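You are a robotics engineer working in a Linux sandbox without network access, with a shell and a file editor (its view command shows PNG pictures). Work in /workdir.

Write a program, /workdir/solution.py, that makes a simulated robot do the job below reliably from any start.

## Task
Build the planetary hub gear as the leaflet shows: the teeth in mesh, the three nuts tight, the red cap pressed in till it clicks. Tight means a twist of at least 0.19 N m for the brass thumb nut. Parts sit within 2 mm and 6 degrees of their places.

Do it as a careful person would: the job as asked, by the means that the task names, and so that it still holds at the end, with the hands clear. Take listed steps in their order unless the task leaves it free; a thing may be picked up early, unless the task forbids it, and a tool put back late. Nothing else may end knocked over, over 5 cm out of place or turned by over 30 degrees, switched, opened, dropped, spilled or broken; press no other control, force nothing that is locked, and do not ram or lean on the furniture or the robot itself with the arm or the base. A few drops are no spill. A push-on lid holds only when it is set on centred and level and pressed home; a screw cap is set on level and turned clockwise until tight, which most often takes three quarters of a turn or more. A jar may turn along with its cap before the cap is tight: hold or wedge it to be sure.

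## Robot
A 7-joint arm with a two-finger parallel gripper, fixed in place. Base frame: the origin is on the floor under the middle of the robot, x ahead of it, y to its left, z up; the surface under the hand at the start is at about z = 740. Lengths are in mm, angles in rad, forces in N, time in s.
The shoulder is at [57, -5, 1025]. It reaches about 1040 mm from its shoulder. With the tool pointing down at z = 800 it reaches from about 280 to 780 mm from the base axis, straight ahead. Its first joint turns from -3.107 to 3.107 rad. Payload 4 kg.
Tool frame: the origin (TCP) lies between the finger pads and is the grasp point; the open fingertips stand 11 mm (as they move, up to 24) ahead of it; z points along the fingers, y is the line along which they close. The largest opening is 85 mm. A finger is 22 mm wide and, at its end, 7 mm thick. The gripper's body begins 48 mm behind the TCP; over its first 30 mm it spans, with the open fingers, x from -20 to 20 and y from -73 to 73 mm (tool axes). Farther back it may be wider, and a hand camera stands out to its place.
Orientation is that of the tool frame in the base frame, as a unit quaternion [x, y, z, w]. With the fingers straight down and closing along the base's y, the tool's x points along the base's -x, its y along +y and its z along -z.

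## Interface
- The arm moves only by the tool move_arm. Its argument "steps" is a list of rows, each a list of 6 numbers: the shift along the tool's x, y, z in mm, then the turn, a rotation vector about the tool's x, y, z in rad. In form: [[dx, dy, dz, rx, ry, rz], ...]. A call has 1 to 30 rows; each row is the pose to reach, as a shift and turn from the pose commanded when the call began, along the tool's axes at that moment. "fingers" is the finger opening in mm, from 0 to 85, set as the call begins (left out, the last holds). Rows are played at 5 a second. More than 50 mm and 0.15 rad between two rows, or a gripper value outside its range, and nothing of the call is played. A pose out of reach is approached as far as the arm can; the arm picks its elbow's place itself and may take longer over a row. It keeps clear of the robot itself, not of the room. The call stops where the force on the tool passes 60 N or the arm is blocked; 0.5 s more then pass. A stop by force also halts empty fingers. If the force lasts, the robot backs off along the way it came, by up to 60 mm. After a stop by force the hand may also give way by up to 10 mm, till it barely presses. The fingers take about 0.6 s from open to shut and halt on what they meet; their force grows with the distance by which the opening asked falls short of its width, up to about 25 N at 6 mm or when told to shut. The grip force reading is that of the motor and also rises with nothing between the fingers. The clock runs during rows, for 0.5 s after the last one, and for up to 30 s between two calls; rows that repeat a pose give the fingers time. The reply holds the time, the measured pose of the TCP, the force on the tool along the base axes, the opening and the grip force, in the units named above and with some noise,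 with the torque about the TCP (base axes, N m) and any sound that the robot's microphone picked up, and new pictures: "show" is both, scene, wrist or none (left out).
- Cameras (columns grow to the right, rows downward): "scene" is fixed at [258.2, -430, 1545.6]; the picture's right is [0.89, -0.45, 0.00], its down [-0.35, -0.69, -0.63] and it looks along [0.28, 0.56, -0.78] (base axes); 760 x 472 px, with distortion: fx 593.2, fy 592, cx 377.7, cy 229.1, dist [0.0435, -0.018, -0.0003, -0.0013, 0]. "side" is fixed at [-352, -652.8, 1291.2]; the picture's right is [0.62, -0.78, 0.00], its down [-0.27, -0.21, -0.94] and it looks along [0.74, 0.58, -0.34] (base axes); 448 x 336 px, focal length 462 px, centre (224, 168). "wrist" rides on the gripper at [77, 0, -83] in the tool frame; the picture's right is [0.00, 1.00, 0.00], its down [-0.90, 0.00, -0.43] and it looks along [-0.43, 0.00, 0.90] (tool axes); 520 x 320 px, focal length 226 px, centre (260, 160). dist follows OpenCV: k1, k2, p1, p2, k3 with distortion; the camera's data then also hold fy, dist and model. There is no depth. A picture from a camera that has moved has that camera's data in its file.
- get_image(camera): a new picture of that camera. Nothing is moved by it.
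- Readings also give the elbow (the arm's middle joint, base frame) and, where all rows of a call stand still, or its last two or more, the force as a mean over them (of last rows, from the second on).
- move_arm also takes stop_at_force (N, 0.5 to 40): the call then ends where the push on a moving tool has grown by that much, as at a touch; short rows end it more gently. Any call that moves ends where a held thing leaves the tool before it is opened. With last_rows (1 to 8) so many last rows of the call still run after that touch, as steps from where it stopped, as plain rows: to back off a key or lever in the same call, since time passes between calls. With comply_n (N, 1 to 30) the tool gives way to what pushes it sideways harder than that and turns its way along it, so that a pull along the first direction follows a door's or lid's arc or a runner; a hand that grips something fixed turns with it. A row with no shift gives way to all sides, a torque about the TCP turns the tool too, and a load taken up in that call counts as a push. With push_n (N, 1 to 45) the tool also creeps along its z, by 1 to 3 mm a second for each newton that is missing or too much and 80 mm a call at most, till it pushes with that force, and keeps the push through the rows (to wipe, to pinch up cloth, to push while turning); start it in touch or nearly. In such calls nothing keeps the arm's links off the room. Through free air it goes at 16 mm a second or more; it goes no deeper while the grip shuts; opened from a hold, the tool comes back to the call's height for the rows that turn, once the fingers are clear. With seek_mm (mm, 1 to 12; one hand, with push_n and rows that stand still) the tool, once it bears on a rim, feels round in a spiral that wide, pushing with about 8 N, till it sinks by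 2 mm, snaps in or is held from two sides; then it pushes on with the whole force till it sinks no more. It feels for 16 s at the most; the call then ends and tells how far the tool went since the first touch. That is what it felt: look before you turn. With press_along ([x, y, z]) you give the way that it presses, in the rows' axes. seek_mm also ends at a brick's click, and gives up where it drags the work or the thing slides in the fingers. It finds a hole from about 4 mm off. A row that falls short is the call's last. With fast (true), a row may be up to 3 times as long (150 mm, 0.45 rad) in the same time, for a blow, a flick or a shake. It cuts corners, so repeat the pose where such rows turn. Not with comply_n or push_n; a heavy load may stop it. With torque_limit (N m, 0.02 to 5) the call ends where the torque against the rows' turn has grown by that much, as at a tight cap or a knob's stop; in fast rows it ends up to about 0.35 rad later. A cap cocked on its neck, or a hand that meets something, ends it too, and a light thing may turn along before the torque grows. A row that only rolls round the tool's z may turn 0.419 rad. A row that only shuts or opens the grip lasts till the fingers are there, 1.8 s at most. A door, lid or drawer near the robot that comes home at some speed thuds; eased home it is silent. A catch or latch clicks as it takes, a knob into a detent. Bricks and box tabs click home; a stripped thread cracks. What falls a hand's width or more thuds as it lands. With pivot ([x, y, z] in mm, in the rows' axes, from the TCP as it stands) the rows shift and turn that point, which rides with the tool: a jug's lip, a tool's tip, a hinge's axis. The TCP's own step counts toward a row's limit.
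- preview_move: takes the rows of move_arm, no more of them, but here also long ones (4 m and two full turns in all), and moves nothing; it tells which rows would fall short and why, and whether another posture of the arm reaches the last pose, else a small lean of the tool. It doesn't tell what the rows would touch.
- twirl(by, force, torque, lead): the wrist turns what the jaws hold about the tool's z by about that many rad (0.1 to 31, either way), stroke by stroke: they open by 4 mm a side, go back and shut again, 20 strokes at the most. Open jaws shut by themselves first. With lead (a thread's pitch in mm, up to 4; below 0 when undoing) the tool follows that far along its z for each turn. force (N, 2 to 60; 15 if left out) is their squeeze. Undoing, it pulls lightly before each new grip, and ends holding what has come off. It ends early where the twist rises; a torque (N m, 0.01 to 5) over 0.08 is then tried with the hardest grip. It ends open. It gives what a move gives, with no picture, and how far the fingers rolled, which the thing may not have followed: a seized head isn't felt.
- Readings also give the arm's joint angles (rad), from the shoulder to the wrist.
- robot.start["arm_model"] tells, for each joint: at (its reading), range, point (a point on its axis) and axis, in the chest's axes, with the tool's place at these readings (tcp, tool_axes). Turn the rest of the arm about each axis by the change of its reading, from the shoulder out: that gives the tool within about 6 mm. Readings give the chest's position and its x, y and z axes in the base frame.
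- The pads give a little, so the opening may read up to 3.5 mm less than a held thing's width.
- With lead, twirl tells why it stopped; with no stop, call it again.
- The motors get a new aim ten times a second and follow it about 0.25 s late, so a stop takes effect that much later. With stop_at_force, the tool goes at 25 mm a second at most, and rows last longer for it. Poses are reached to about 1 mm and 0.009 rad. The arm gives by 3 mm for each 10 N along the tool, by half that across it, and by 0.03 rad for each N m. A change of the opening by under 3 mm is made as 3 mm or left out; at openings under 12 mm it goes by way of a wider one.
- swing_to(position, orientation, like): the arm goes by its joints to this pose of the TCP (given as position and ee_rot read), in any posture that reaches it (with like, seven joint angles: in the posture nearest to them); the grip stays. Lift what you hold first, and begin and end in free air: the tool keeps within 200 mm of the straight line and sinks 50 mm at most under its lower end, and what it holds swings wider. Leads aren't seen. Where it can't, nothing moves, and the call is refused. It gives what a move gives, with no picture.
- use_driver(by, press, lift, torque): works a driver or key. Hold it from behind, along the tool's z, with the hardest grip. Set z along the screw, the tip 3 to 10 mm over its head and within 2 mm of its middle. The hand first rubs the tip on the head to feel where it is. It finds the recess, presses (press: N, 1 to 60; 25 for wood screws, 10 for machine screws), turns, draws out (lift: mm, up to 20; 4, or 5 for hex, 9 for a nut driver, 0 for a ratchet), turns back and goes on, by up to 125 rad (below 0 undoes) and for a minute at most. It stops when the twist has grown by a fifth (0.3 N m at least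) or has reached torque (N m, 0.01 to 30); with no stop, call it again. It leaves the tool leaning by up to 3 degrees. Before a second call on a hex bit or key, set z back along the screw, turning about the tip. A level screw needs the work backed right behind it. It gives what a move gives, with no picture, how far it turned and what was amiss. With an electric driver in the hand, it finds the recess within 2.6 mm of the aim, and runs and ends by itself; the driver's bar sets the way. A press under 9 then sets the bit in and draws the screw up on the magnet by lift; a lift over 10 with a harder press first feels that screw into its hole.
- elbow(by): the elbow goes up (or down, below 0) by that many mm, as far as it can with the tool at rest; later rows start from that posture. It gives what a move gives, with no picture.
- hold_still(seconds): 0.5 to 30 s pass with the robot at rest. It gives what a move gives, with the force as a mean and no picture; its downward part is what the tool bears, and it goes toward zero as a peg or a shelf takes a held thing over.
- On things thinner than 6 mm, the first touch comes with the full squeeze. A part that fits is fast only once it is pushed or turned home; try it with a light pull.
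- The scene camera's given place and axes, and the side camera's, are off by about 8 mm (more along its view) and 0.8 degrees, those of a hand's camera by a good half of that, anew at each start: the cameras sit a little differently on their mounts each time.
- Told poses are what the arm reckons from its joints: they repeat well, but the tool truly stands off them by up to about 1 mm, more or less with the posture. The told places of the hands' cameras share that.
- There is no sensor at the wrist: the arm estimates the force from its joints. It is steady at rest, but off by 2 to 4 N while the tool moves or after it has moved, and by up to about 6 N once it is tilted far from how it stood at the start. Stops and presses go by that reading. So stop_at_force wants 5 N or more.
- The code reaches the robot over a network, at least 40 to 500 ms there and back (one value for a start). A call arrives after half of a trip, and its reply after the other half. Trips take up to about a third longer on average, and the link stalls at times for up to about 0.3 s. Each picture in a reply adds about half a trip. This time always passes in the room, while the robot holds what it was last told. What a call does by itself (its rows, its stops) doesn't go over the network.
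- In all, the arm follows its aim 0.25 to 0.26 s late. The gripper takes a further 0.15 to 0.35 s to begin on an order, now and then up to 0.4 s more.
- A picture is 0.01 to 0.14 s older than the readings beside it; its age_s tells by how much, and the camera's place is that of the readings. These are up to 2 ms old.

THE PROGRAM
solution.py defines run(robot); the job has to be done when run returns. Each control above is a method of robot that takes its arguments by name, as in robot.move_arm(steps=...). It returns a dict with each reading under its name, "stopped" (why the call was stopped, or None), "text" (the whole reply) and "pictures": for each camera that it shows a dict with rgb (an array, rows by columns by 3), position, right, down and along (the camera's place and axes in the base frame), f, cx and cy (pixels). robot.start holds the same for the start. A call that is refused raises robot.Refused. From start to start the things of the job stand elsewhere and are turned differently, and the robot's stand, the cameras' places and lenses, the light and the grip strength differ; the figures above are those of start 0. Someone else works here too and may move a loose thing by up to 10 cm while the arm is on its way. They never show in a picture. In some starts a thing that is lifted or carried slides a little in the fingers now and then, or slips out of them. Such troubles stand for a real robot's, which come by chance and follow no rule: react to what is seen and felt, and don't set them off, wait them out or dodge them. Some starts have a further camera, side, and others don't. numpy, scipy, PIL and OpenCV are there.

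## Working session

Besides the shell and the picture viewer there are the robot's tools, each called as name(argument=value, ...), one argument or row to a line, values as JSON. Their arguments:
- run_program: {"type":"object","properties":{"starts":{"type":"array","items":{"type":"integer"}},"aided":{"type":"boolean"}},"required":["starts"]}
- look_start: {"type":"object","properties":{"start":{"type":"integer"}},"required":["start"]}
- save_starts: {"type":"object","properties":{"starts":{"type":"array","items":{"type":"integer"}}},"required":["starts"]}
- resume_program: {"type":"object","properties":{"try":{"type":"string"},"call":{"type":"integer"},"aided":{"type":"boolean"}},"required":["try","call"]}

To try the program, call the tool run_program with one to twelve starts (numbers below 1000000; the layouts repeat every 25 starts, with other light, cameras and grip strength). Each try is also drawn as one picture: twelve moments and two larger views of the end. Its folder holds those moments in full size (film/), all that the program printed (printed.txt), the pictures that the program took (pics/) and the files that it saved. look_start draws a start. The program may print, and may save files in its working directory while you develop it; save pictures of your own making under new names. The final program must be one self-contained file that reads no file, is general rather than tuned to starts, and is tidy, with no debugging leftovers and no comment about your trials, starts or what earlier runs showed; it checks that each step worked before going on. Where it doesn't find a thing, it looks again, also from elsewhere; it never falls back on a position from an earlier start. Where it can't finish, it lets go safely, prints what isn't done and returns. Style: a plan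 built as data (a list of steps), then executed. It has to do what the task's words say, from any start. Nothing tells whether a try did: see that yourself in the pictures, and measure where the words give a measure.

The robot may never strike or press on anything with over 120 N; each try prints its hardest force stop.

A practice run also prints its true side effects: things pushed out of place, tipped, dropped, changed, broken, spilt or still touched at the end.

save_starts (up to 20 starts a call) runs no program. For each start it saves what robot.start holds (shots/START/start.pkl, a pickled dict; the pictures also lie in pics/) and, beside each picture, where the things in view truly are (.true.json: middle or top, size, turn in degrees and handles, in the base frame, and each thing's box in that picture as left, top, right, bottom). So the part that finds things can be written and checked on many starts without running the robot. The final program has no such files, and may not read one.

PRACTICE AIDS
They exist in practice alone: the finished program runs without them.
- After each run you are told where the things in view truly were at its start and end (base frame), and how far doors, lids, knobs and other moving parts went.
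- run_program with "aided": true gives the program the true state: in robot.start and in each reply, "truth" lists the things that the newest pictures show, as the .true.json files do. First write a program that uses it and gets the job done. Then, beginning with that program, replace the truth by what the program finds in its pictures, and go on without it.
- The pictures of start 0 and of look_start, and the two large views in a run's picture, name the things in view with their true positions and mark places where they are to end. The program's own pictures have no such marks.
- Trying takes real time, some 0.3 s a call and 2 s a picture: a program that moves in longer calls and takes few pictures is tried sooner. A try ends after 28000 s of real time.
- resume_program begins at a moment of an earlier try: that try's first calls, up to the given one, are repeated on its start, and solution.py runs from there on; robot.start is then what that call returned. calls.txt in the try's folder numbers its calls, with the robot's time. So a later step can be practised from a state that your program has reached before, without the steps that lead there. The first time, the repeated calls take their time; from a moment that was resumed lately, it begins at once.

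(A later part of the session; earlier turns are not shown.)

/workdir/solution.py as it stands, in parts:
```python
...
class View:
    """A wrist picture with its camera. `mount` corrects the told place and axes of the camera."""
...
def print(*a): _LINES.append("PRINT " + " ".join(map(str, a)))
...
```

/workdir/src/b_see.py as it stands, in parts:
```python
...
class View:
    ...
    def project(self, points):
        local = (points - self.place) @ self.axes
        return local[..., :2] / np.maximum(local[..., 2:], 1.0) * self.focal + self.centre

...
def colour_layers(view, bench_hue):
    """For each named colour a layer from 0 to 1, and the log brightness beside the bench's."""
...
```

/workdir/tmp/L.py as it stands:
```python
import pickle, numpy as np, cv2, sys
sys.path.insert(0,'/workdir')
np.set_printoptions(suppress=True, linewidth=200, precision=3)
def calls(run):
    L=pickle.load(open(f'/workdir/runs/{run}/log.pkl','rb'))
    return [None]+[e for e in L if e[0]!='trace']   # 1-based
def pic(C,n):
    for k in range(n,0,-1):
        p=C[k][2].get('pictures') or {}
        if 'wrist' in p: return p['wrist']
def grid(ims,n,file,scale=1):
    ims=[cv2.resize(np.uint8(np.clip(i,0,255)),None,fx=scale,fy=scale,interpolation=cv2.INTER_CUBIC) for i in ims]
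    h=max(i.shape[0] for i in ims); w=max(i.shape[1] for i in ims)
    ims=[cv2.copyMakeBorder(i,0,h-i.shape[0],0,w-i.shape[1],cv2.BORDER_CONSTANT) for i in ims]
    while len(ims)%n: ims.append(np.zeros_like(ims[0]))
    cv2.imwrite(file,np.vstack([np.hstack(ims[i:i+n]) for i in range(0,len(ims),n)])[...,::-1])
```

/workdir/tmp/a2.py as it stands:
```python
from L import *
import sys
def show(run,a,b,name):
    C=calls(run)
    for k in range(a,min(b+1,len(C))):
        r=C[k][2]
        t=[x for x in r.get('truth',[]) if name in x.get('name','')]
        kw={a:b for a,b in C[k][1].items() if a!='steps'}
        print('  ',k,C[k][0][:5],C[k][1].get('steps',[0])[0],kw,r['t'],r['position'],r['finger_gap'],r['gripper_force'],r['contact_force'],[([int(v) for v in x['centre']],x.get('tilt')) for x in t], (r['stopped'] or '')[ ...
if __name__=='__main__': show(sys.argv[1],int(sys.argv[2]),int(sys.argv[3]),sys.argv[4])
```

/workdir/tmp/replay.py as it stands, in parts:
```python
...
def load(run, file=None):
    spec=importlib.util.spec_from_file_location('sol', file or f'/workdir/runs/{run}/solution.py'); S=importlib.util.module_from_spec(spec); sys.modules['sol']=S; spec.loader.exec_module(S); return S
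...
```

View /workdir/tmp/a.png

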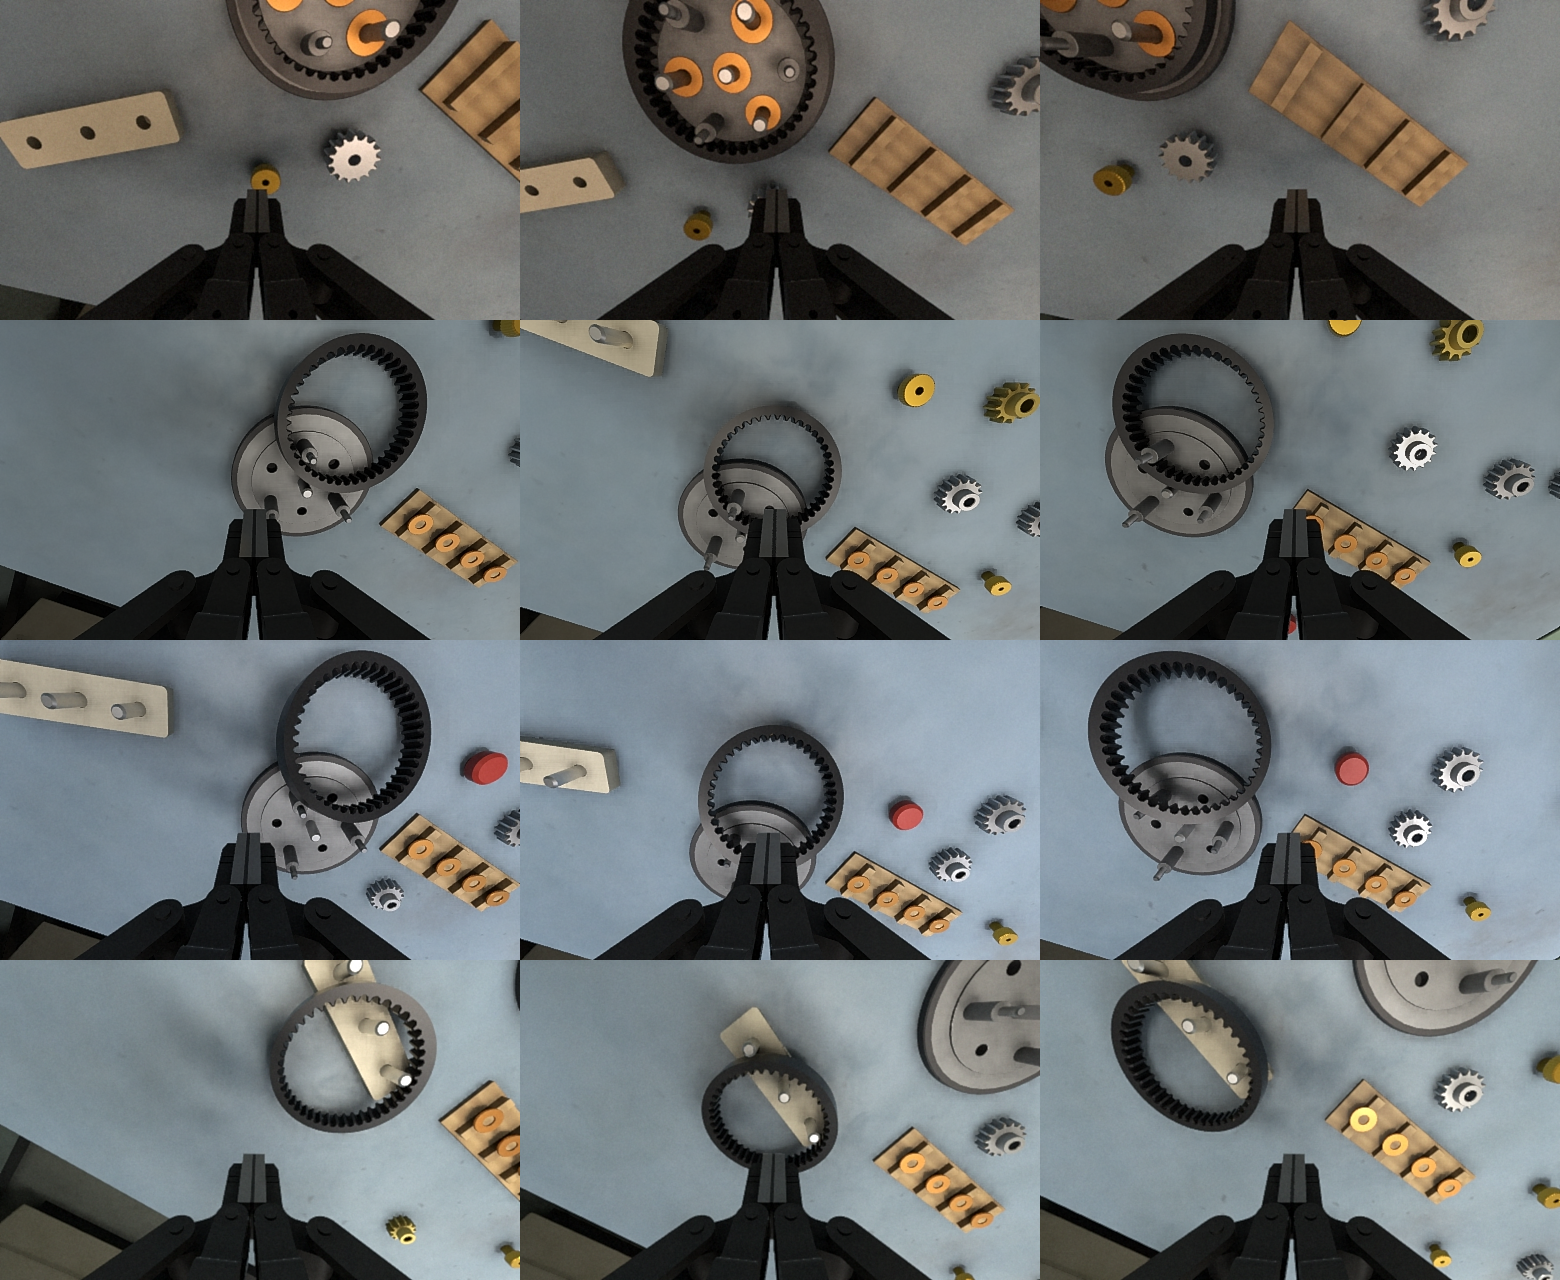

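```bash
cd /workdir && for s in 12 14 8 18; do echo == $s; awk '/INJECTED ring/{f=1} f' runs/017_start$s/trace.txt | grep -v PRINT | cut -c1-190 | head -22; done; python3 tmp/a2.py 017_start14 56 72 "" | sed -e 's/\[(\[.*//' | cut -c1-140; python3 tmp/a2.py 017_start14 56 72 "ring" | sed -e 's/.*\[(\[/[/' | cut -c1-140 | paste -sd' ' ;  python3 tmp/a2.py 017_start14 56 72 "planet carrier" | sed -e 's/.*\[(\[/[/' | cut -c1-30 | paste -sd' '
```

```text
== 12
[46] INJECTED ring False [473.1, 474.3, 799.9] 0.0
[46] TROUBLE a move ended early (stopped in row 1: the held thing left the tool)
[47] STEP lay the ring gear on the carrier t 99.5 cpu 6.0
[53] LOCATE ring 1.48 [449. 504.] [434.  509.8  10. ] [0. 0. 1.] ([434.0, 509.0, 9.0], 0, 13.0)
[55] measure ring [433.87 508.71  -0.07] [-0.2 -1.1] 1.0 0.84
[58] grip ring [ -0.63 -55.71  16.5 ] 12.4 24.9 [2.2, 1.5, 1.3] 0.0 0.0 0.0
[62] carrier [-0.149  0.01   0.001] 1.0
[65] INJECTED ring False [519.7, 309.7, 795.7] 0.0
[65] TROUBLE a move ended early (stopped in row 1: the held thing left the tool)
[66] STEP lay the ring gear on the carrier t 131.6 cpu 6.9
[72] LOCATE ring 1.28 [462. 338.] [469.6 324.8  21.5] [0.1  0.14 0.98] ([466.0, 318.0, 21.0], 0, 42.0)
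[75] grip ring [ -0.31 -61.04  24.73] 12.4 24.8 [-1.0, -4.0, 1.2] -1.3 0.0 -0.0
[79] reaim [0.7 0.8 4.5] 0.015 [1.0, -0.1, 3.9]
[81] reaim [0.6 0.3 2.2] 0.019 [0.8, -0.1, 6.0]
[83] reaim [0.6 0.7 2. ] 0.004 [-0.3, 0.1, 8.1]
[83] TROUBLE the hand does not get to its place
[86] reaim [-1.4 -0.   2.2] 0.012 [-5.3, 2.1, 12.4]
[88] put down ring [550. 310.] 13.8 0.0 -0.0 True
[91] reaim [-0.5 -1.7 -2.6] 0.028 [-0.2, 0.5, -1.0]
[92] STEP lay the ring gear on the carrier t 174.0 cpu 7.8
[94] measure ring [543.17 308.77  -0.04] [-6.8 -1.2] 0.29 0.28
[96] measure ring [543.58 308.22  -0.04] [-6.4 -1.8] 0.3 0.24
== 14
[49] INJECTED ring False [463.2, 260.7, 808.5] 0.0
[49] TROUBLE a move ended early (stopped in row 1: the held thing left the tool)
[50] STEP lay the ring gear on the carrier t 99.1 cpu 6.0
[56] LOCATE ring 1.26 [493. 321.] [471.6 322.9  22. ] [0.02 0.17 0.98] ([472.0, 318.0, 23.0], 2, 141.0)
[59] grip ring [ -1.08 -59.28  25.8 ] 12.6 21.7 [-0.8, -2.9, 0.6] -0.78 0.0 0.0
[62] reaim [-1.6  1.2 -1.2] 0.02 [-3.8, 2.3, -5.3]
[65] reaim [ 3.7 -2.3  7.1] 0.013 [-0.4, -1.5, 7.8]
[67] reaim [ 2.8 -1.7  3. ] 0.012 [3.0, -4.0, 11.0]
[69] reaim [ 1.6 -0.6  1.3] 0.007 [4.2, -4.9, 12.0]
[69] TROUBLE the hand does not get to its place
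[71] STOPPED stopped in row 5: the held thing left the tool; the commanded pose is now the measured one [580.2, 287.0, 830.7]
[71] TROUBLE a move ended early (stopped in row 5: the held thing left the tool; the commanded pose is now the measured one)
[72] STEP lay the ring gear on the carrier t 129.8 cpu 6.8
[78] LOCATE ring 1.44 [528. 330.] [541.9 329.7  32.5] [0.29 0.31 0.91] ([540.0, 328.0, 30.0], 20, -174.0)
[81] grip ring [  2.97 -55.63  14.8 ] 12.9 21.6 [1.4, 1.0, 1.8] 0.21 0.0 0.44
[85] reaim [1.9 0.5 6.5] 0.029 [1.1, -1.9, 8.2]
[87] reaim [1.4 0.4 2.7] 0.014 [3.3, -1.2, 10.0]
[89] put down ring [570. 330.] 15.8 0.0 0.44 True
[92] reaim [ 1.   0.7 -4.1] 0.007 [-0.4, -0.2, 0.5]
[95] measure ring [559.24 328.04  -0.03] [-10.8  -2. ] 0.37 0.28
[97] measure ring [561.12 326.56   0.07] [-8.9 -3.4] 0.29 0.15
[103] LOCATE ring 1.37 [570. 330.] [571.1 330.   30.5] [0.34 0.   0.94] ([570.0, 329.0, 30.0], 20, 175.0)
== 8
[46] INJECTED ring False [550.8, 196.9, 798.4] 0.0
[46] TROUBLE a move ended early (stopped in row 1: the held thing left the tool)
[47] STEP lay the ring gear on the carrier t 93.8 cpu 5.5
[53] LOCATE ring 1.18 [591. 261.] [581.7 248.2  21.5] [0.02 0.17 0.98] ([581.0, 243.0, 21.0], 0, 22.0)
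[56] grip ring [ -1.23 -59.99  24.92] 12.4 37.6 [-1.5, -4.2, 1.5] -0.78 0.0 -0.04
[60] reaim [ 1.8  1.1 10.8] 0.026 [0.5, -1.5, 9.8]
[62] reaim [ 3.6 -0.4  5.7] 0.014 [3.0, -1.1, 16.5]
[64] reaim [ 3.  -0.6  3.4] 0.02 [5.6, -2.3, 19.5]
[64] TROUBLE the hand does not get to its place
[66] STOPPED stopped in row 9: the held thing left the tool; the commanded pose is now the measured one [640.1, 323.3, 791.7]
[66] TROUBLE a move ended early (stopped in row 9: the held thing left the tool; the commanded pose is now the measured one)
[67] STEP lay the ring gear on the carrier t 127.8 cpu 6.4
[69] reaim [ 0.1 -0.9 -6.1] 0.003 [-0.2, -1.8, -0.4]
[75] LOCATE ring 1.31 [584. 313.] [581.3 311.3  13.5] [-0.04  0.08  1.  ] ([581.0, 310.0, 19.0], 9, 143.0)
[77] measure ring [582.27 310.26  -0.02] [ 1. -1.] 0.41 0.11
[79] measure ring [581.46 310.31  -0.02] [ 0.2 -0.9] 0.46 0.15
[82] grip ring [-0.33 54.49 17.4 ] 12.8 37.6 [0.8, -2.2, 1.1] 0.0 0.0 0.0
[85] reaim [0.9 0.6 5.5] 0.039 [0.3, -0.1, 3.4]
[87] put down ring [590. 330.] 11.1 0.0 0.0 True
[90] reaim [-0.9  2.  -2.3] 0.01 [1.1, -1.4, 0.5]
[93] measure ring [587.91 330.22  -0.01] [-2.1  0.2] 0.31 0.26
[95] measure ring [589.16 329.47  -0.04] [-0.8 -0.5] 0.29 0.22
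== 18
[81] INJECTED ring False [520.4, 312.1, 822.2] 0.0
[81] TROUBLE a move ended early (stopped in row 1: the held thing left the tool)
[82] STEP lay the ring gear on the carrier t 144.4 cpu 7.6
[88] LOCATE ring 1.35 [474. 372.] [470.7 362.3  15.5] [-0.09  0.    1.  ] ([470.0, 365.0, 24.0], 14, -82.0)
[90] measure ring [470.66 369.09   0.01] [-0.1  6.8] 0.44 0.36
[92] measure ring [469.87 367.43  -0.01] [-0.9  5.1] 0.31 0.23
[94] reaim [ 4.8  2.4 17.4] 0.027 [-0.2, -3.0, 27.4]
[96] reaim [ -1.1  -2.6 -10.2] 0.017 [1.8, -0.7, 12.5]
[98] reaim [-3.1 -1.  -7.1] 0.015 [0.0, -1.6, 3.3]
[98] TROUBLE the hand does not get to its place
[98] STEP lay the ring gear on the carrier t 162.9 cpu 8.6
[105] LOCATE ring 1.36 [471. 362.] [464.6 365.4  16. ] [-0.04  0.08  1.  ] ([463.0, 365.0, 23.0], 13, -84.0)
[107] measure ring [463.53 367.29  -0.05] [-1.1  1.9] 0.49 0.32
[109] measure ring [462.72 365.67   0.06] [-1.9  0.3] 0.35 0.33
[111] TROUBLE the fingers met something on the way to the ring
[111] STEP lay the ring gear on the carrier t 179.2 cpu 9.5
[118] LOCATE ring 1.36 [465. 365.] [464.6 365.4  16. ] [-0.04  0.08  1.  ] ([463.0, 365.0, 23.0], 13, -84.0)
[120] measure ring [463.47 367.86  -0.05] [-1.1  2.5] 0.47 0.35
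[122] measure ring [462.5  365.64   0.06] [-2.1  0.3] 0.32 0.33
[124] TROUBLE the fingers met something on the way to the ring
[124] STEP lay the ring gear on the carrier t 195.9 cpu 10.4
[127] HIGH [ 0.3  1.  -0.6  1.4  0.5  0.8  0.6] [ 0.7  0.1 -0.1  2.   0.   0.8 -0. ]
   56 move_ 1 {'show': 'wrist'} 107.5 [508.3, 233.2, 873.8] 0.0 18.0 [-1.2, 1.3, 0.5] 
   57 move_ 9 {'fingers': 24} 110.8 [464.8, 266.0, 808.6] 24.1 0.2 [-0.3, -0.4, -0.2] 
   58 move_ 8 {'stop_at_force': 8.0} 113.1 [465.0, 266.4, 786.0] 24.1 0.0 [-0.1, -0.8, 1.1] 
   59 move_ 1 {'fingers': 0} 114.4 [465.6, 264.1, 786.2] 12.6 21.7 [-0.8, -2.9, 0.6] 
   60 move_ 5 {} 116.0 [465.0, 266.0, 803.5] 12.6 21.7 [0.2, 0.5, -4.7] 
   61 move_ 10 {} 118.7 [580.3, 285.6, 839.8] 11.8 21.8 [-3.7, 2.1, -5.3] 
   62 move_ 1 {} 119.6 [580.3, 285.7, 839.9] 11.8 21.8 [-3.8, 2.3, -5.3] 
   63 move_ 1 {} 120.5 [582.5, 284.7, 841.9] 11.8 21.5 [-3.4, 2.1, -5.0] 
   64 move_ 4 {} 122.0 [585.6, 282.1, 796.2] 11.1 21.6 [-0.9, -1.6, 8.3] 
   65 move_ 1 {} 122.8 [585.6, 282.2, 796.2] 11.1 21.7 [-0.4, -1.5, 7.8] 
   66 move_ 1 {} 123.8 [584.8, 282.9, 792.2] 11.5 21.7 [2.9, -3.9, 11.3] 
   67 move_ 1 {} 124.7 [584.7, 282.8, 792.1] 11.5 21.7 [3.0, -4.0, 11.0] 
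   68 move_ 1 {} 125.6 [583.5, 283.9, 790.4] 11.5 21.6 [4.0, -4.9, 12.1] 
   69 move_ 1 {} 126.5 [583.5, 283.9, 790.4] 11.5 21.6 [4.2, -4.9, 12.0] 
   70 move_ 1 {'fingers': 0} 127.4 [583.4, 283.9, 790.4] 11.5 21.7 [4.1, -4.6, 11.8] 
   71 move_ 11 {} 128.9 [580.2, 287.0, 830.7] 0.0 17.9 [-0.6, -0.8, 0.5] 
   72 move_ 1 {'fingers': 0} 129.8 [580.2, 287.0, 830.7] 0.0 17.9 [-0.7, -0.5, 0.8] 
[472, 318, 763], 2)]   [472, 318, 763], 2)]   [472, 318, 763], 2)]   [472, 320, 764], 2)]   [471, 322, 780], 3)]   [538, 318, 793], 34)]   [538, 318, 793], 35)]   [541, 316, 794], 36)]   [546, 324, 772], 22)]   [546, 324, 772], 22)]   [547, 325, 774], 24)]   [547, 325, 774], 24)]   [547, 327, 775], 26)]   [547, 327, 775], 26)]   [547, 327, 775], 26)]   [540, 328, 770], 20)] stopped in row 5: the held thing left th  [540, 328, 770], 20)]  
[474, 315, 768], 0)]   [474, 315, 768], 0)]   [474, 315, 768], 0)]   [474, 315, 768], 0)]   [474, 315, 768], 0)]   [486, 306, 768], 0)]   [486, 306, 768], 0)]   [488, 305, 768], 0)]   [488, 305, 768], 0)]   [488, 305, 768], 0)]   [488, 305, 768], 0)]   [488, 305, 768], 0)]   [488, 305, 768], 0)]   [488, 305, 768], 0)]   [488, 305, 768], 0)]   [487, 304, 768], 0)] stopped i [487, 304, 768], 0)]  
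```

```bash
cd /workdir && cat tmp/dev_pinch.py; grep -l -i pinch runs/*/trace.txt runs/*/printed.txt 2>/dev/null; grep -h -i pinch runs/013_start0/trace.txt runs/014_start2/trace.txt | cut -c1-220 | head -40; grep -h "grip washer" runs/*/trace.txt | awk '{print}' | wc -l
```

```text
def _run(robot):
    arm = Arm(robot); floor = 739.7
    def where():
        t = [x for x in arm.reply["truth"] if "washer" in x["name"] and "rack" not in x["name"]]
        t = min(t, key=lambda x: norm(np.array(x["centre"][:2]) - [653, 22]))
        return np.array(t["centre"]), t.get("tilt")
    for press, gap, lean in ((0, 24.5, 0), (8, 24.5, 0), (8, 22.5, 0), (16, 24.5, 0), (16, 0, 0), (4, 24.5, 0.3), (10, 24.5, 0.3), (10, 0, 0.3), (4, 24.5, 0.7), (8, 22, 0.7)):
        arm.look()
        xy = where()[0][:2]
        ax = attitude(0.0, lean)
        corner = np.r_[xy - polar(11 * max(0.0, 1 - lean / 0.3), 0.0), floor]
        pose = Pose(corner + 11 * ax[:, 0] - tip_length(30) * ax[:, 2], 0.0, lean)
        arm.go(pose.shifted([0, 0, 5]), fingers=30)
        arm.feel(pose.place[2] - 5, 6.0, 1.0)
        z0 = arm.place[2] - pose.place[2]
        if press: arm.send([arm.pose.shifted([0, 0, -GIVE * press])])
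        f0 = arm.reply["contact_force"][2]
        arm.stay(fingers=gap)
        z1, g1, gf = arm.place[2] - pose.place[2], arm.gap, arm.reply["gripper_force"]
        arm.send(arm.pose.way_to(pose.shifted([0, 0, 15]), 4.0)); arm.look()
        g2, w2 = arm.gap, where()
        arm.stay(fingers=0); arm.look()
        trace("PINCH", press, gap, lean, "z", round(z0, 1), round(z1, 1), "f", f0, "gap", g1, gf, g2, w2, "shut", arm.gap, where())
        arm.send(arm.pose.way_to(pose.shifted([0, 0, 4]), 4.0)); arm.stay(fingers=32)
        arm.go(Pose(np.r_[xy - [40, 0], floor + 60], 0.0))
runs/012_start0/trace.txt
runs/012_start11/trace.txt
runs/012_start12/trace.txt
runs/012_start14/trace.txt
runs/012_start15/trace.txt
runs/012_start2/trace.txt
runs/012_start5/trace.txt
runs/012_start9/trace.txt
runs/013_start0/trace.txt
[8] PINCH 0 24.5 0 z 0.7 1.1 f -0.2 gap 25.2 0.3 25.2 (array([651.,  22., 741.]), 0) shut 0.0 (array([651.,  22., 741.]), 0)
[20] PINCH 8 24.5 0 z 0.5 2.0 f 3.0 gap 23.7 5.9 24.4 (array([651.,  23., 741.]), 0) shut 0.0 (array([651.,  23., 741.]), 0)
[32] PINCH 8 22.5 0 z 0.5 0.8 f 2.8 gap 25.2 19.1 16.4 (array([651.,  18., 741.]), 0) shut 0.0 (array([651.,  18., 741.]), 0)
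[44] PINCH 16 24.5 0 z 0.7 0.9 f 7.9 gap 24.7 8.3 24.7 (array([651.,  18., 755.]), 0) shut 24.7 (array([651.,  18., 755.]), 0)
[56] PINCH 16 0 0 z 0.7 0.9 f 6.5 gap 24.7 24.0 24.7 (array([650.,  18., 755.]), 0) shut 24.7 (array([650.,  18., 755.]), 0)
[68] PINCH 4 24.5 0.3 z 0.7 0.7 f 1.8 gap 24.7 5.6 24.7 (array([650.,  17., 754.]), 0) shut 24.7 (array([650.,  17., 754.]), 0)
[80] PINCH 10 24.5 0.3 z 0.5 0.8 f 3.6 gap 24.7 7.0 24.7 (array([650.,  17., 755.]), 1) shut 24.7 (array([650.,  17., 755.]), 1)
[92] PINCH 10 0 0.3 z 0.6 1.0 f 4.1 gap 24.7 23.4 24.7 (array([649.,  18., 755.]), 0) shut 24.7 (array([649.,  18., 755.]), 0)
[104] PINCH 4 24.5 0.7 z 0.5 0.7 f 0.9 gap 25.2 7.2 25.2 (array([648.,  18., 754.]), 0) shut 24.7 (array([648.,  18., 754.]), 0)
[116] PINCH 8 22 0.7 z 0.8 0.7 f 4.0 gap 25.2 19.1 25.2 (array([648.,  17., 757.]), 0) shut 24.7 (array([648.,  17., 757.]), 0)
132
```

```bash
cd /workdir && grep -h "calib " runs/01[257]_*/trace.txt | cut -c1-150
```

```text
[32] calib [ -1.238  -1.415   8.695  -0.011  -0.007   0.002 510.976 131.783   0.773 740.436  -0.3     0.291] 0.07037898439014034
[34] calib [ -1.2609  -1.7081   9.1235  -0.0109  -0.0068   0.0016 510.9866 131.7944   0.7736 739.7     -0.2956   0.3888] 0.07699350486968953
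[32] calib [ -3.749  -2.413  -7.976   0.008  -0.003   0.    543.917 212.064   0.434 740.195  -0.289   0.274] 0.08064113743931899
[34] calib [ -3.7488  -2.7011  -7.5992   0.0079  -0.0029   0.0003 543.9431 212.0814   0.4337 739.4     -0.2953   0.3984] 0.08845427179569568
[32] calib [  1.253   0.148   4.291   0.003   0.011  -0.003 464.717 318.294   1.941 740.873  -0.072   0.102] 0.06958323288336954
[34] calib [  1.2313  -0.2008   4.7607   0.0032   0.0113  -0.0033 464.745  318.3109   1.9412 739.9     -0.055    0.2573] 0.08137223774541796
[32] calib [  5.351  -1.37    7.757   0.003   0.004   0.01  473.79  314.948   0.22  740.414  -0.115   0.198] 0.07309698579384726
[34] calib [  5.3463  -1.6201   8.1564   0.0032   0.0039   0.0099 473.8105 314.9539   0.2197 739.7     -0.1118   0.2985] 0.07538865208961613
[32] calib [  3.113  -0.446   3.057  -0.008   0.002  -0.004 469.416 219.825   0.352 740.168  -0.698   0.528] 0.08745135588088027
[34] calib [  3.115   -0.6476   3.3051  -0.0082   0.0019  -0.0033 469.4225 219.8381   0.3521 739.6     -0.6967   0.6276] 0.09287487549197282
[32] calib [  2.373   3.099 -10.781  -0.002   0.004   0.001 454.379 163.506   1.851 740.525  -0.028   0.176] 0.09383308162339285
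[34] calib [  2.3561   2.8363 -10.3935  -0.0018   0.0036   0.0011 454.4094 163.5084   1.8514 739.7     -0.0238   0.3057] 0.09906464350745195
[32] calib [ -1.653   2.988   2.574  -0.002  -0.004  -0.001 608.998 120.856   0.931 739.769  -0.286   0.31 ] 0.07470665720060943
[34] calib [ -1.6517   2.9997   2.5585  -0.0021  -0.0039  -0.0006 608.9978 120.8556   0.9314 739.8     -0.2868   0.3045] 0.07464832551405465
[32] calib [  2.027   2.696   0.544  -0.002   0.002   0.007 574.71  102.735   0.06  741.073  -0.484   0.294] 0.07390477357533559
[34] calib [  2.0076   2.0914   1.4259  -0.0021   0.0023   0.0067 574.7365 102.7488   0.0602 739.5     -0.4778   0.4999] 0.09016918487748027
[34] calib [ -2.585   1.82    7.9     0.003  -0.002  -0.003 658.177 231.517   0.072 740.     -0.195   0.239] 0.069
[34] calib [  0.819   2.603 -13.681  -0.008   0.005   0.005 591.455 171.643   0.514 739.8    -0.477   0.581] 0.083
[34] calib [ -3.79   -2.465  -7.769   0.009  -0.003   0.005 543.948 212.087   0.429 739.6    -0.282   0.379] 0.087
[34] calib [ -0.191  -3.078   5.845   0.     -0.001   0.007 730.252 192.387   1.392 740.1    -0.507   0.499] 0.082
[34] calib [  6.278   2.458  -3.539  -0.004   0.002   0.005 543.314 113.857   0.841 739.5    -0.35    0.489] 0.086
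[34] calib [  2.725  -3.614   2.403  -0.001   0.004  -0.01  689.598 292.025   1.194 739.7    -0.404   0.491] 0.081
[34] calib [  2.184   3.072 -10.33   -0.      0.005   0.001 454.431 163.416   1.851 739.7    -0.02    0.29 ] 0.09
[34] calib [  0.588  -4.888   6.431  -0.005  -0.002   0.006 662.426 235.39    1.193 739.     -0.401   0.224] 0.08
[34] calib [  1.642  -0.596  -0.522   0.002   0.002  -0.008 611.042 188.809   0.082 739.1    -0.086   0.164] 0.08
[34] calib [ -2.782  -0.096  -3.86   -0.004   0.003  -0.007 663.373 338.168  -0.001 739.7    -0.304   0.387] 0.097
[37] calib [ -1.869  -1.935   8.963  -0.012  -0.004   0.002 511.03  131.85    0.774 739.7    -0.307   0.45 ] 0.087
[71] calib [ -2.624   2.444   7.759   0.006  -0.003   0.    659.407 232.049   0.068 739.9    -0.186   0.35 ] 0.075
[37] calib [  1.417  -0.195   4.85    0.003   0.01   -0.002 464.718 318.33    1.939 739.9    -0.054   0.228] 0.079
[37] calib [  5.221  -1.206   8.086   0.005   0.006   0.006 473.811 314.922   0.225 739.8    -0.113   0.271] 0.082
[37] calib [  2.973  -0.102   3.509  -0.006   0.002   0.003 469.235 219.824   0.346 739.6    -0.664   0.58 ] 0.106
[34] calib [ -1.935  -1.243  -0.058  -0.008   0.005   0.    604.977 169.702   0.1   739.5     0.037   0.118] 0.087
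[34] calib [  2.726  -3.764   2.459  -0.001   0.004  -0.01  689.594 292.023   1.195 739.7    -0.422   0.432] 0.079
[34] calib [ -0.857  -2.982  -4.98   -0.002  -0.006   0.007 697.061 155.221   0.812 739.8    -0.458   0.528] 0.088
[35] calib [  4.391  -1.23   -1.878  -0.009   0.007  -0.008 602.422 274.511   0.039 740.1    -0.146   0.282] 0.079
[34] calib [ -2.296   2.844   2.452  -0.002  -0.001  -0.001 609.035 121.014   0.933 739.6    -0.268   0.416] 0.079
[34] calib [  1.446  -1.883  -5.016  -0.001   0.004  -0.013 581.687 242.481   2.063 739.6    -0.422   0.319] 0.1
[34] calib [  1.778   1.983   1.454  -0.003   0.003   0.006 574.838 102.78    0.062 739.5    -0.49    0.48 ] 0.104
```

```bash
cd /workdir && cat runs/017_start0/printed.txt | tail -30 | cut -c1-250; awk '/INJECTED cap/{f=1} f' runs/017_start0/trace.txt | grep -v PRINT | cut -c1-200 | head -20; python3 tmp/a2.py 017_start0 278 300 "cap" | cut -c1-200
```

```text
['[443] STEP press the cap in t 726.3 cpu 20.0'] 7 troubles PRINT Not done: press the cap in; start nut 1 on its stud
[284] INJECTED cap True [482.7, 109.1, 861.9] 0.0
[284] TROUBLE a move ended early (stopped in row 1: the held thing left the tool)
[285] STEP press the cap in t 490.3 cpu 10.6
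[291] LOCATE cap 0.45 [498.  97.] [515.7 136.   60. ] [0. 0. 1.] None
[294] HIGH [ 0.1  0.6  0.1  1.9 -0.1  0.7  0.3] [ 0.6  0.1 -0.2  2.   0.   0.8 -0. ]
[310] stock nut2.3@697,-117 nut2.1@611,-244
[310] strays
[313] HIGH [-0.1  0.5  0.   1.8 -0.1  0.1  0.1] [ 0.4  0.1 -0.2  2.1  0.   0.8 -0. ]
[329] stock nut2.1@611,-246 nut2.5@696,-118
[329] strays
[329] TROUBLE no cap was found
[329] STEP press the cap in t 554.6 cpu 14.5
[332] HIGH [-0.3  0.5  0.   1.8 -0.1  0.1  0.1] [ 0.7  0.1 -0.2  2.1  0.   0.8 -0. ]
[348] stock nut2.2@697,-117 nut2.1@611,-245
[348] strays
[351] HIGH [-0.1  0.5  0.   1.8 -0.1  0.1  0.1] [ 0.4  0.1 -0.2  2.1  0.   0.8 -0. ]
[367] stock nut2.1@611,-244 nut2.4@696,-118
[367] strays
[367] TROUBLE no cap was found
[367] STEP press the cap in t 611.7 cpu 16.4
   278 move_ 1 {'fingers': 0} 477.0 [758.0, -101.0, 771.2] 29.6 24.7 [1.0, 0.1, -0.6] []  
   279 move_ 5 {} 478.6 [758.3, -101.0, 790.0] 29.6 25.2 [2.3, 1.2, 0.6] []  
   280 move_ 15 {} 482.2 [482.4, 109.4, 842.7] 29.6 24.7 [0.6, 0.7, 0.4] []  
   281 move_ 5 {} 484.0 [482.1, 108.3, 861.7] 29.6 25.1 [1.0, -0.4, -1.9] []  
   282 move_ 3 {'fingers': 43.7} 485.6 [483.0, 108.4, 861.5] 43.7 0.1 [2.0, -0.8, -1.4] []  
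   283 move_ 5 {} 487.4 [482.2, 109.5, 862.5] 43.7 0.1 [1.6, 0.2, -1.6] []  
   284 move_ 1 {'fingers': 0} 489.5 [482.7, 109.1, 861.9] 0.0 19.8 [0.4, -0.7, -0.4] []  
   285 move_ 1 {'fingers': 0} 490.3 [482.7, 109.1, 862.0] 0.0 20.9 [0.4, -0.6, -0.4] []  
   286 move_ 4 {'fingers': 0} 491.9 [441.6, 166.2, 826.6] 0.0 20.0 [1.6, 0.6, -0.2] []  
   287 move_ 1 {'show': 'wrist'} 492.6 [441.9, 166.1, 827.0] 0.0 18.9 [1.0, 1.2, -0.3] []  
   288 move_ 5 {'fingers': 0} 494.3 [507.8, 98.4, 835.4] 0.0 19.9 [0.7, 0.4, 0.4] []  
   289 move_ 1 {'show': 'wrist'} 495.1 [507.5, 98.7, 835.3] 0.0 20.0 [0.6, 0.5, 0.4] []  
   290 move_ 5 {'fingers': 0} 496.7 [476.2, 10.4, 826.3] 0.0 20.0 [1.0, 1.0, -0.9] []  
   291 move_ 1 {'show': 'wrist'} 497.5 [476.3, 10.5, 826.4] 0.0 20.4 [1.1, 1.0, -0.8] []  
   292 move_ 1 {} 500.3 [476.7, 9.9, 834.4] 0.0 20.2 [0.7, 0.1, -0.6] []  
   293 move_ 5 {'fingers': 20} 501.9 [476.1, 9.7, 980.2] 20.0 0.0 [1.2, 1.4, 0.2] []  
   294 swing 0 {'position': [306.298521104702, 263.9615049341112, 973.0569402981923], 'orientation': [0.9125390387657324, 0.3966179416631755, 0.09155930521973202, -0.03979453111998107], 'like': [np.fl
   295 move_ 1 {} 505.0 [306.1, 263.3, 972.3] 20.0 0.0 [1.5, -0.9, -0.1] []  
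   296 move_ 1 {'show': 'wrist'} 505.8 [306.1, 263.4, 972.5] 20.0 0.0 [1.5, -0.9, -0.1] []  
   297 move_ 8 {} 508.2 [421.4, 6.5, 973.9] 20.0 0.0 [0.8, 0.1, 0.7] []  
   298 move_ 1 {'show': 'wrist'} 509.0 [421.4, 6.9, 974.1] 20.0 0.1 [0.8, 0.1, 0.6] []  
   299 move_ 6 {} 511.0 [579.2, -83.8, 963.1] 20.0 0.1 [1.6, 0.2, 0.2] []  
   300 move_ 1 {'show': 'wrist'} 511.8 [579.3, -83.8, 963.1] 20.0 0.2 [1.7, 0.2, 0.0] []  
```

View /workdir/runs/017_start0/film.png

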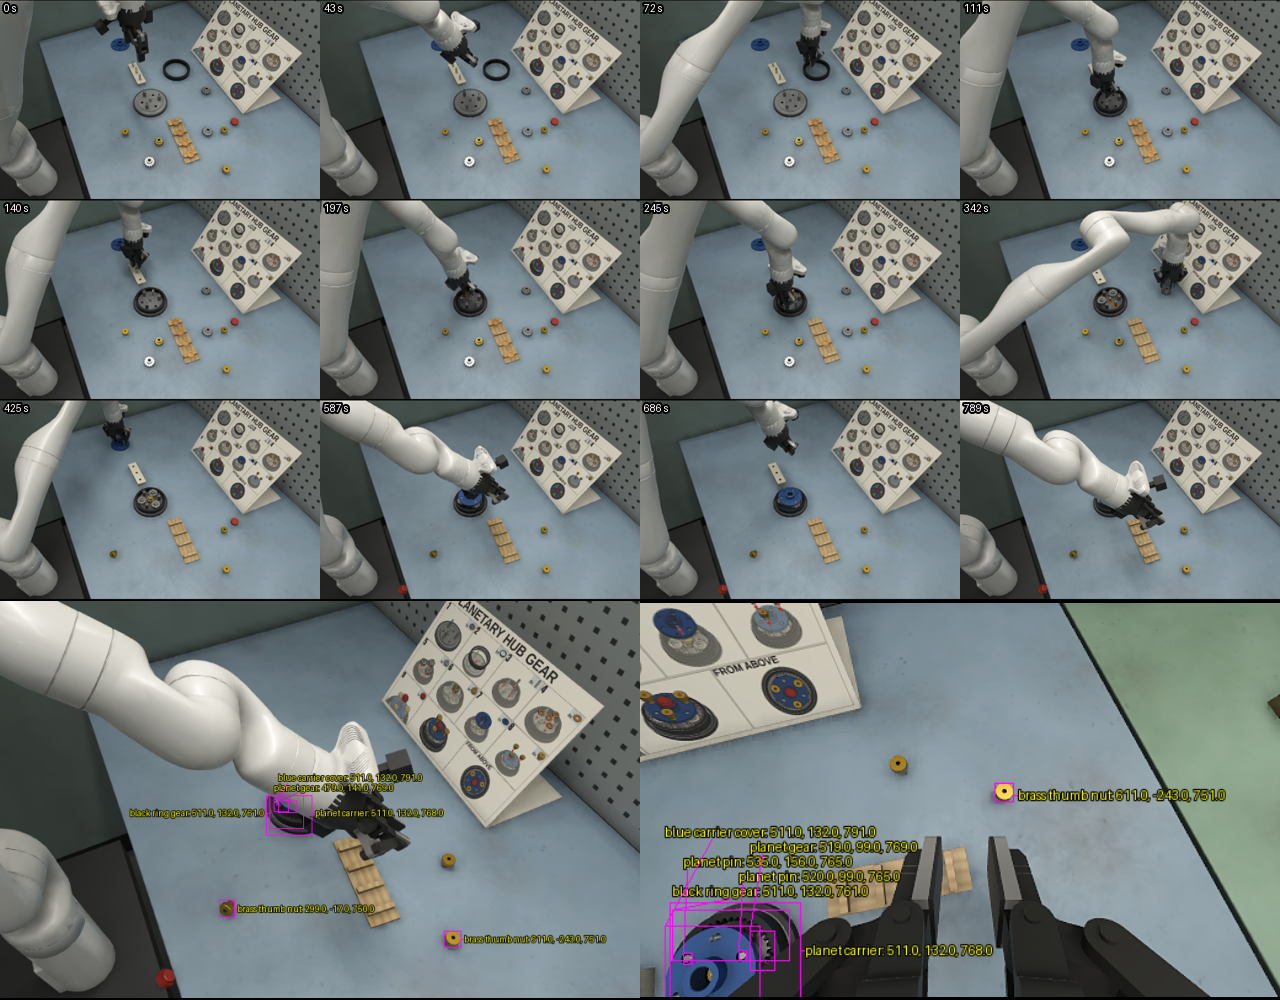

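```bash
cd /workdir && cat > tmp/kept.py <<'E'
from L import *
import glob
import solution as S
from solution import *
from builtins import print
def items(pattern='runs/01[5-9]*/kept.pkl'):
    for f in sorted(glob.glob(pattern)):
        for k in pickle.load(open(f,'rb')):
            k['run']=f.split('/')[1]; yield k
def views_of(k):
    out=[]
    for d in k['views']:
        v=View.__new__(View); v.__dict__.update(d); v.rgb=np.float32(v.rgb); v.open=v.open.copy(); v.layers={}; out.append(v)
    return out
if __name__=='__main__':
    for k in items(): print(k['run'],k['call'],k['name'],k['near'].round(),k['truth'])
E
python3 tmp/kept.py | grep -v "017_start12.* ring" | cut -c1-120
```

```text
015_start1 96 pin [630. 110.] ([634.0, 111.0, 22.0], 0, -113.0)
015_start1 102 pin [640. 170.] ([634.0, 111.0, 22.0], 0, -113.0)
015_start1 180 pin [180. 305.] ([639.0, 260.0, 25.0], 0, -90.0)
015_start1 186 pin [175. 333.] ([639.0, 260.0, 25.0], 0, -90.0)
015_start1 219 pin [180. 295.] ([639.0, 260.0, 25.0], 0, -90.0)
015_start1 225 pin [176. 323.] ([639.0, 260.0, 25.0], 0, -90.0)
015_start1 231 pin [180. 540.] ([639.0, 260.0, 25.0], 0, -90.0)
015_start1 264 pin [180. 300.] ([639.0, 260.0, 25.0], 0, -90.0)
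015_start1 293 pin [180. 305.] ([639.0, 260.0, 25.0], 0, -90.0)
015_start1 299 pin [176. 334.] ([639.0, 260.0, 25.0], 0, -90.0)
015_start1 305 pin [180. 435.] ([639.0, 260.0, 25.0], 0, -90.0)
015_start1 311 pin [176. 473.] ([639.0, 260.0, 25.0], 0, -90.0)
015_start1 322 pin [176. 509.] ([639.0, 260.0, 25.0], 0, -90.0)
015_start1 347 pin [180. 395.] ([639.0, 260.0, 25.0], 0, -90.0)
015_start1 353 pin [180. 590.] ([639.0, 260.0, 25.0], 0, -90.0)
015_start1 359 pin [176. 627.] ([639.0, 260.0, 25.0], 0, -90.0)
015_start1 365 pin [180. 525.] ([639.0, 260.0, 25.0], 0, -90.0)
015_start1 371 pin [175. 561.] ([639.0, 260.0, 25.0], 0, -90.0)
015_start1 382 pin [175. 598.] ([639.0, 260.0, 25.0], 0, -90.0)
015_start1 408 pin [180. 580.] ([639.0, 260.0, 25.0], 0, -90.0)
015_start1 414 pin [174. 617.] ([639.0, 260.0, 25.0], 0, -90.0)
015_start1 420 pin [180. 295.] ([639.0, 260.0, 25.0], 0, -90.0)
015_start1 426 pin [175. 323.] ([639.0, 260.0, 25.0], 0, -90.0)
015_start1 432 pin [180. 425.] ([639.0, 260.0, 25.0], 0, -90.0)
015_start1 438 pin [176. 462.] ([639.0, 260.0, 25.0], 0, -90.0)
015_start1 444 pin [180. 485.] ([639.0, 260.0, 25.0], 0, -90.0)
015_start1 450 pin [176. 522.] ([639.0, 260.0, 25.0], 0, -90.0)
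015_start1 479 pin [180. 305.] ([639.0, 260.0, 25.0], 0, -90.0)
015_start1 508 pin [180. 425.] ([639.0, 260.0, 25.0], 0, -90.0)
015_start1 514 pin [176. 463.] ([639.0, 260.0, 25.0], 0, -90.0)
015_start10 333 nut [657. 309.] ([712.0, 256.0, 11.0], 180, 4.0)
015_start10 339 nut [713. 256.] ([712.0, 256.0, 11.0], 180, 4.0)
015_start10 356 nut [690.  70.] ([693.0, 70.0, 12.0], 90, 165.0)
015_start18 188 planet [705. -68.] ([724.0, -111.0, 12.0], 0, -148.0)
015_start18 194 planet [ 725. -111.] ([724.0, -111.0, 12.0], 0, -148.0)
015_start6 47 ring [676. 356.] ([710.0, 411.0, 9.0], 0, 103.0)
015_start6 53 ring [708. 410.] ([710.0, 411.0, 9.0], 0, 103.0)
017_start0 232 sun [463.  80.] ([443.0, 78.0, 12.0], 0, -77.0)
017_start0 291 cap [498.  97.] None
017_start1 310 cover [434. 494.] ([430.0, 508.0, 9.0], 0, -54.0)
017_start1 340 cap [ 687. -172.] None
017_start1 355 cap [ 686. -172.] None
017_start1 396 nut [656. 261.] ([676.0, 266.0, 65.0], 0, 39.0)
017_start1 425 nut [640. 260.] ([581.0, 296.0, 12.0], 90, -171.0)
017_start1 431 nut [581. 296.] ([581.0, 296.0, 12.0], 90, -171.0)
017_start14 56 ring [493. 321.] ([472.0, 318.0, 23.0], 2, 141.0)
017_start14 78 ring [528. 330.] ([540.0, 328.0, 30.0], 20, -174.0)
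017_start14 103 ring [570. 330.] ([570.0, 329.0, 30.0], 20, 175.0)
017_start14 127 ring [570. 330.] ([569.0, 327.0, 30.0], 20, -151.0)
017_start14 146 ring [570. 370.] ([568.0, 369.0, 17.0], 7, -105.0)
017_start14 168 ring [590. 330.] ([589.0, 329.0, 17.0], 7, -109.0)
017_start15 140 washer [518.  95.] ([551.0, 99.0, 16.0], 0, -87.0)
017_start15 146 washer [551.  98.] ([543.0, 64.0, 13.0], 28, -87.0)
017_start15 171 washer [451.  11.] ([451.0, 12.0, 1.0], 0, -117.0)
017_start15 188 washer [451.  12.] ([451.0, 10.0, 1.0], 0, -118.0)
017_start17 50 ring [507. 457.] ([511.0, 454.0, 9.0], 0, -101.0)
017_start17 66 ring [446. 268.] ([415.0, 278.0, 9.0], 0, -107.0)
017_start17 72 ring [415. 278.] ([415.0, 278.0, 9.0], 0, -107.0)
017_start17 129 pin [576. 214.] ([601.0, 197.0, 20.0], 90, 149.0)
017_start17 135 pin [608. 235.] ([639.0, 173.0, 25.0], 0, -136.0)
017_start17 147 pin [661. 204.] ([601.0, 197.0, 20.0], 90, 149.0)
017_start17 153 pin [641. 226.] ([639.0, 173.0, 25.0], 0, -136.0)
017_start17 165 pin [657. 211.] ([639.0, 173.0, 25.0], 0, -136.0)
017_start17 171 pin [670. 181.] ([639.0, 173.0, 25.0], 0, -136.0)
017_start17 253 pin [ 345. -210.] ([586.0, 197.0, 25.0], 0, -121.0)
017_start17 259 pin [ 345. -330.] ([586.0, 197.0, 25.0], 0, -121.0)
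017_start18 55 ring [656. 450.] ([627.0, 534.0, 9.0], 0, -90.0)
017_start18 61 ring [632. 525.] ([627.0, 534.0, 9.0], 0, -90.0)
017_start18 88 ring [474. 372.] ([470.0, 365.0, 24.0], 14, -82.0)
017_start18 105 ring [471. 362.] ([463.0, 365.0, 23.0], 13, -84.0)
017_start18 118 ring [465. 365.] ([463.0, 365.0, 23.0], 13, -84.0)
017_start19 88 pin [542. 235.] ([549.0, 278.0, 26.0], 0, -100.0)
017_start4 61 ring [410. 370.] ([411.0, 372.0, 9.0], 0, 94.0)
017_start4 215 planet [660. 114.] ([669.0, 100.0, 12.0], 0, 139.0)
017_start4 310 cover [480. 614.] ([497.0, 618.0, 9.0], 0, -156.0)
017_start4 340 cover [588. 290.] ([582.0, 274.0, 60.0], 20, 149.0)
017_start5 75 pin [612. 159.] ([633.0, 137.0, 20.0], 90, -109.0)
017_start5 81 pin [658. 165.] ([633.0, 137.0, 20.0], 90, -109.0)
017_start5 95 pin [673. 134.] ([633.0, 137.0, 20.0], 90, -109.0)
017_start5 101 pin [662. 162.] ([633.0, 137.0, 20.0], 90, -109.0)
017_start5 113 pin [675. 130.] ([633.0, 137.0, 20.0], 90, -109.0)
017_start5 119 pin [663. 160.] ([633.0, 137.0, 20.0], 90, -109.0)
017_start5 128 pin [675. 112.] ([633.0, 137.0, 20.0], 90, -109.0)
017_start5 134 pin [668. 151.] ([633.0, 137.0, 20.0], 90, -109.0)
017_start5 143 pin [675. 110.] ([633.0, 137.0, 20.0], 90, -109.0)
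017_start5 149 pin [672. 141.] ([633.0, 137.0, 20.0], 90, -109.0)
017_start8 53 ring [591. 261.] ([581.0, 243.0, 21.0], 0, 22.0)
017_start8 75 ring [584. 313.] ([581.0, 310.0, 19.0], 9, 143.0)
017_start8 101 ring [590. 330.] ([590.0, 338.0, 30.0], 20, 155.0)
017_start8 262 planet [520. 184.] ([486.0, 177.0, 12.0], 180, 78.0)
017_start9 75 pin [603. 123.] ([609.0, 105.0, 25.0], 0, -97.0)
017_start9 81 pin [628. 142.] ([609.0, 105.0, 25.0], 0, -97.0)
017_start9 93 pin [641. 110.] ([609.0, 105.0, 25.0], 0, -97.0)
017_start9 99 pin [628. 142.] ([609.0, 105.0, 25.0], 0, -97.0)
017_start9 111 pin [641. 108.] ([609.0, 105.0, 25.0], 0, -97.0)
017_start9 117 pin [631. 138.] ([609.0, 105.0, 25.0], 0, -97.0)
```

```bash
cd /workdir && cat > tmp/x2.py <<'E'
from kept import *
data=pickle.load(open('tmp/fall.pkl','rb'))
ims=[]; seen={}
for d in data:
    if len(d['views'])<4 or d['kind']!='pin': continue
    seen[d['run']]=seen.get(d['run'],0)+1
    print(d['run'],d['truth'],len(d['views']))
    if seen[d['run']]>1: continue
    for r in d['views'][1:3]:
        v=View(r['pictures']['wrist'],d['mount']); c=np.array(d['truth'][0]); u,w=v.project(c).astype(int)
        L=colour_layers(v,d['hue'])
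        pad=lambda a:cv2.copyMakeBorder(a,70,70,70,70,cv2.BORDER_CONSTANT)[w+10:w+130,u+10:u+130]
        ims+=[pad(v.rgb),pad(np.dstack([L['drab']]*3)*255)]
for k in items():
    if (k['run'],k['call']) in (('015_start1',96),('017_start19',88),('017_start5',75),('017_start17',129)):
        for v in views_of(k)[::2]:
            c=np.array(k['truth'][0])+[0,0,740]; u,w=v.project(c).astype(int); L=colour_layers(v,k['hue'])
            pad=lambda a:cv2.copyMakeBorder(a,70,70,70,70,cv2.BORDER_CONSTANT)[w+10:w+130,u+10:u+130]
            ims+=[pad(v.rgb),pad(np.dstack([L['drab']]*3)*255)]
grid(ims,8,'tmp/a.png',1.6)
E
python3 tmp/x2.py
```

```text
012_start0 ([485.0, 305.0, 745.0], 90, -57.0) 4
012_start0 ([416.0, 381.0, 745.0], 90, -63.0) 4
012_start11 ([338.0, 498.0, 745.0], 90, 17.0) 4
012_start11 ([358.0, 331.0, 745.0], 90, -147.0) 4
012_start12 ([440.0, 490.0, 745.0], 90, -81.0) 4
012_start14 ([347.0, 555.0, 745.0], 90, -156.0) 4
012_start14 ([390.0, 455.0, 745.0], 90, -146.0) 4
012_start15 ([398.0, 306.0, 745.0], 90, -4.0) 4
012_start15 ([327.0, 390.0, 745.0], 90, -174.0) 4
012_start2 ([442.0, 317.0, 745.0], 90, -132.0) 4
012_start2 ([534.0, 355.0, 766.0], 0, -114.0) 4
012_start5 ([315.0, 319.0, 745.0], 90, -104.0) 4
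012_start5 ([459.0, 374.0, 745.0], 90, -126.0) 4
012_start9 ([451.0, 231.0, 745.0], 90, -27.0) 4
012_start9 ([439.0, 394.0, 745.0], 90, -138.0) 4
```

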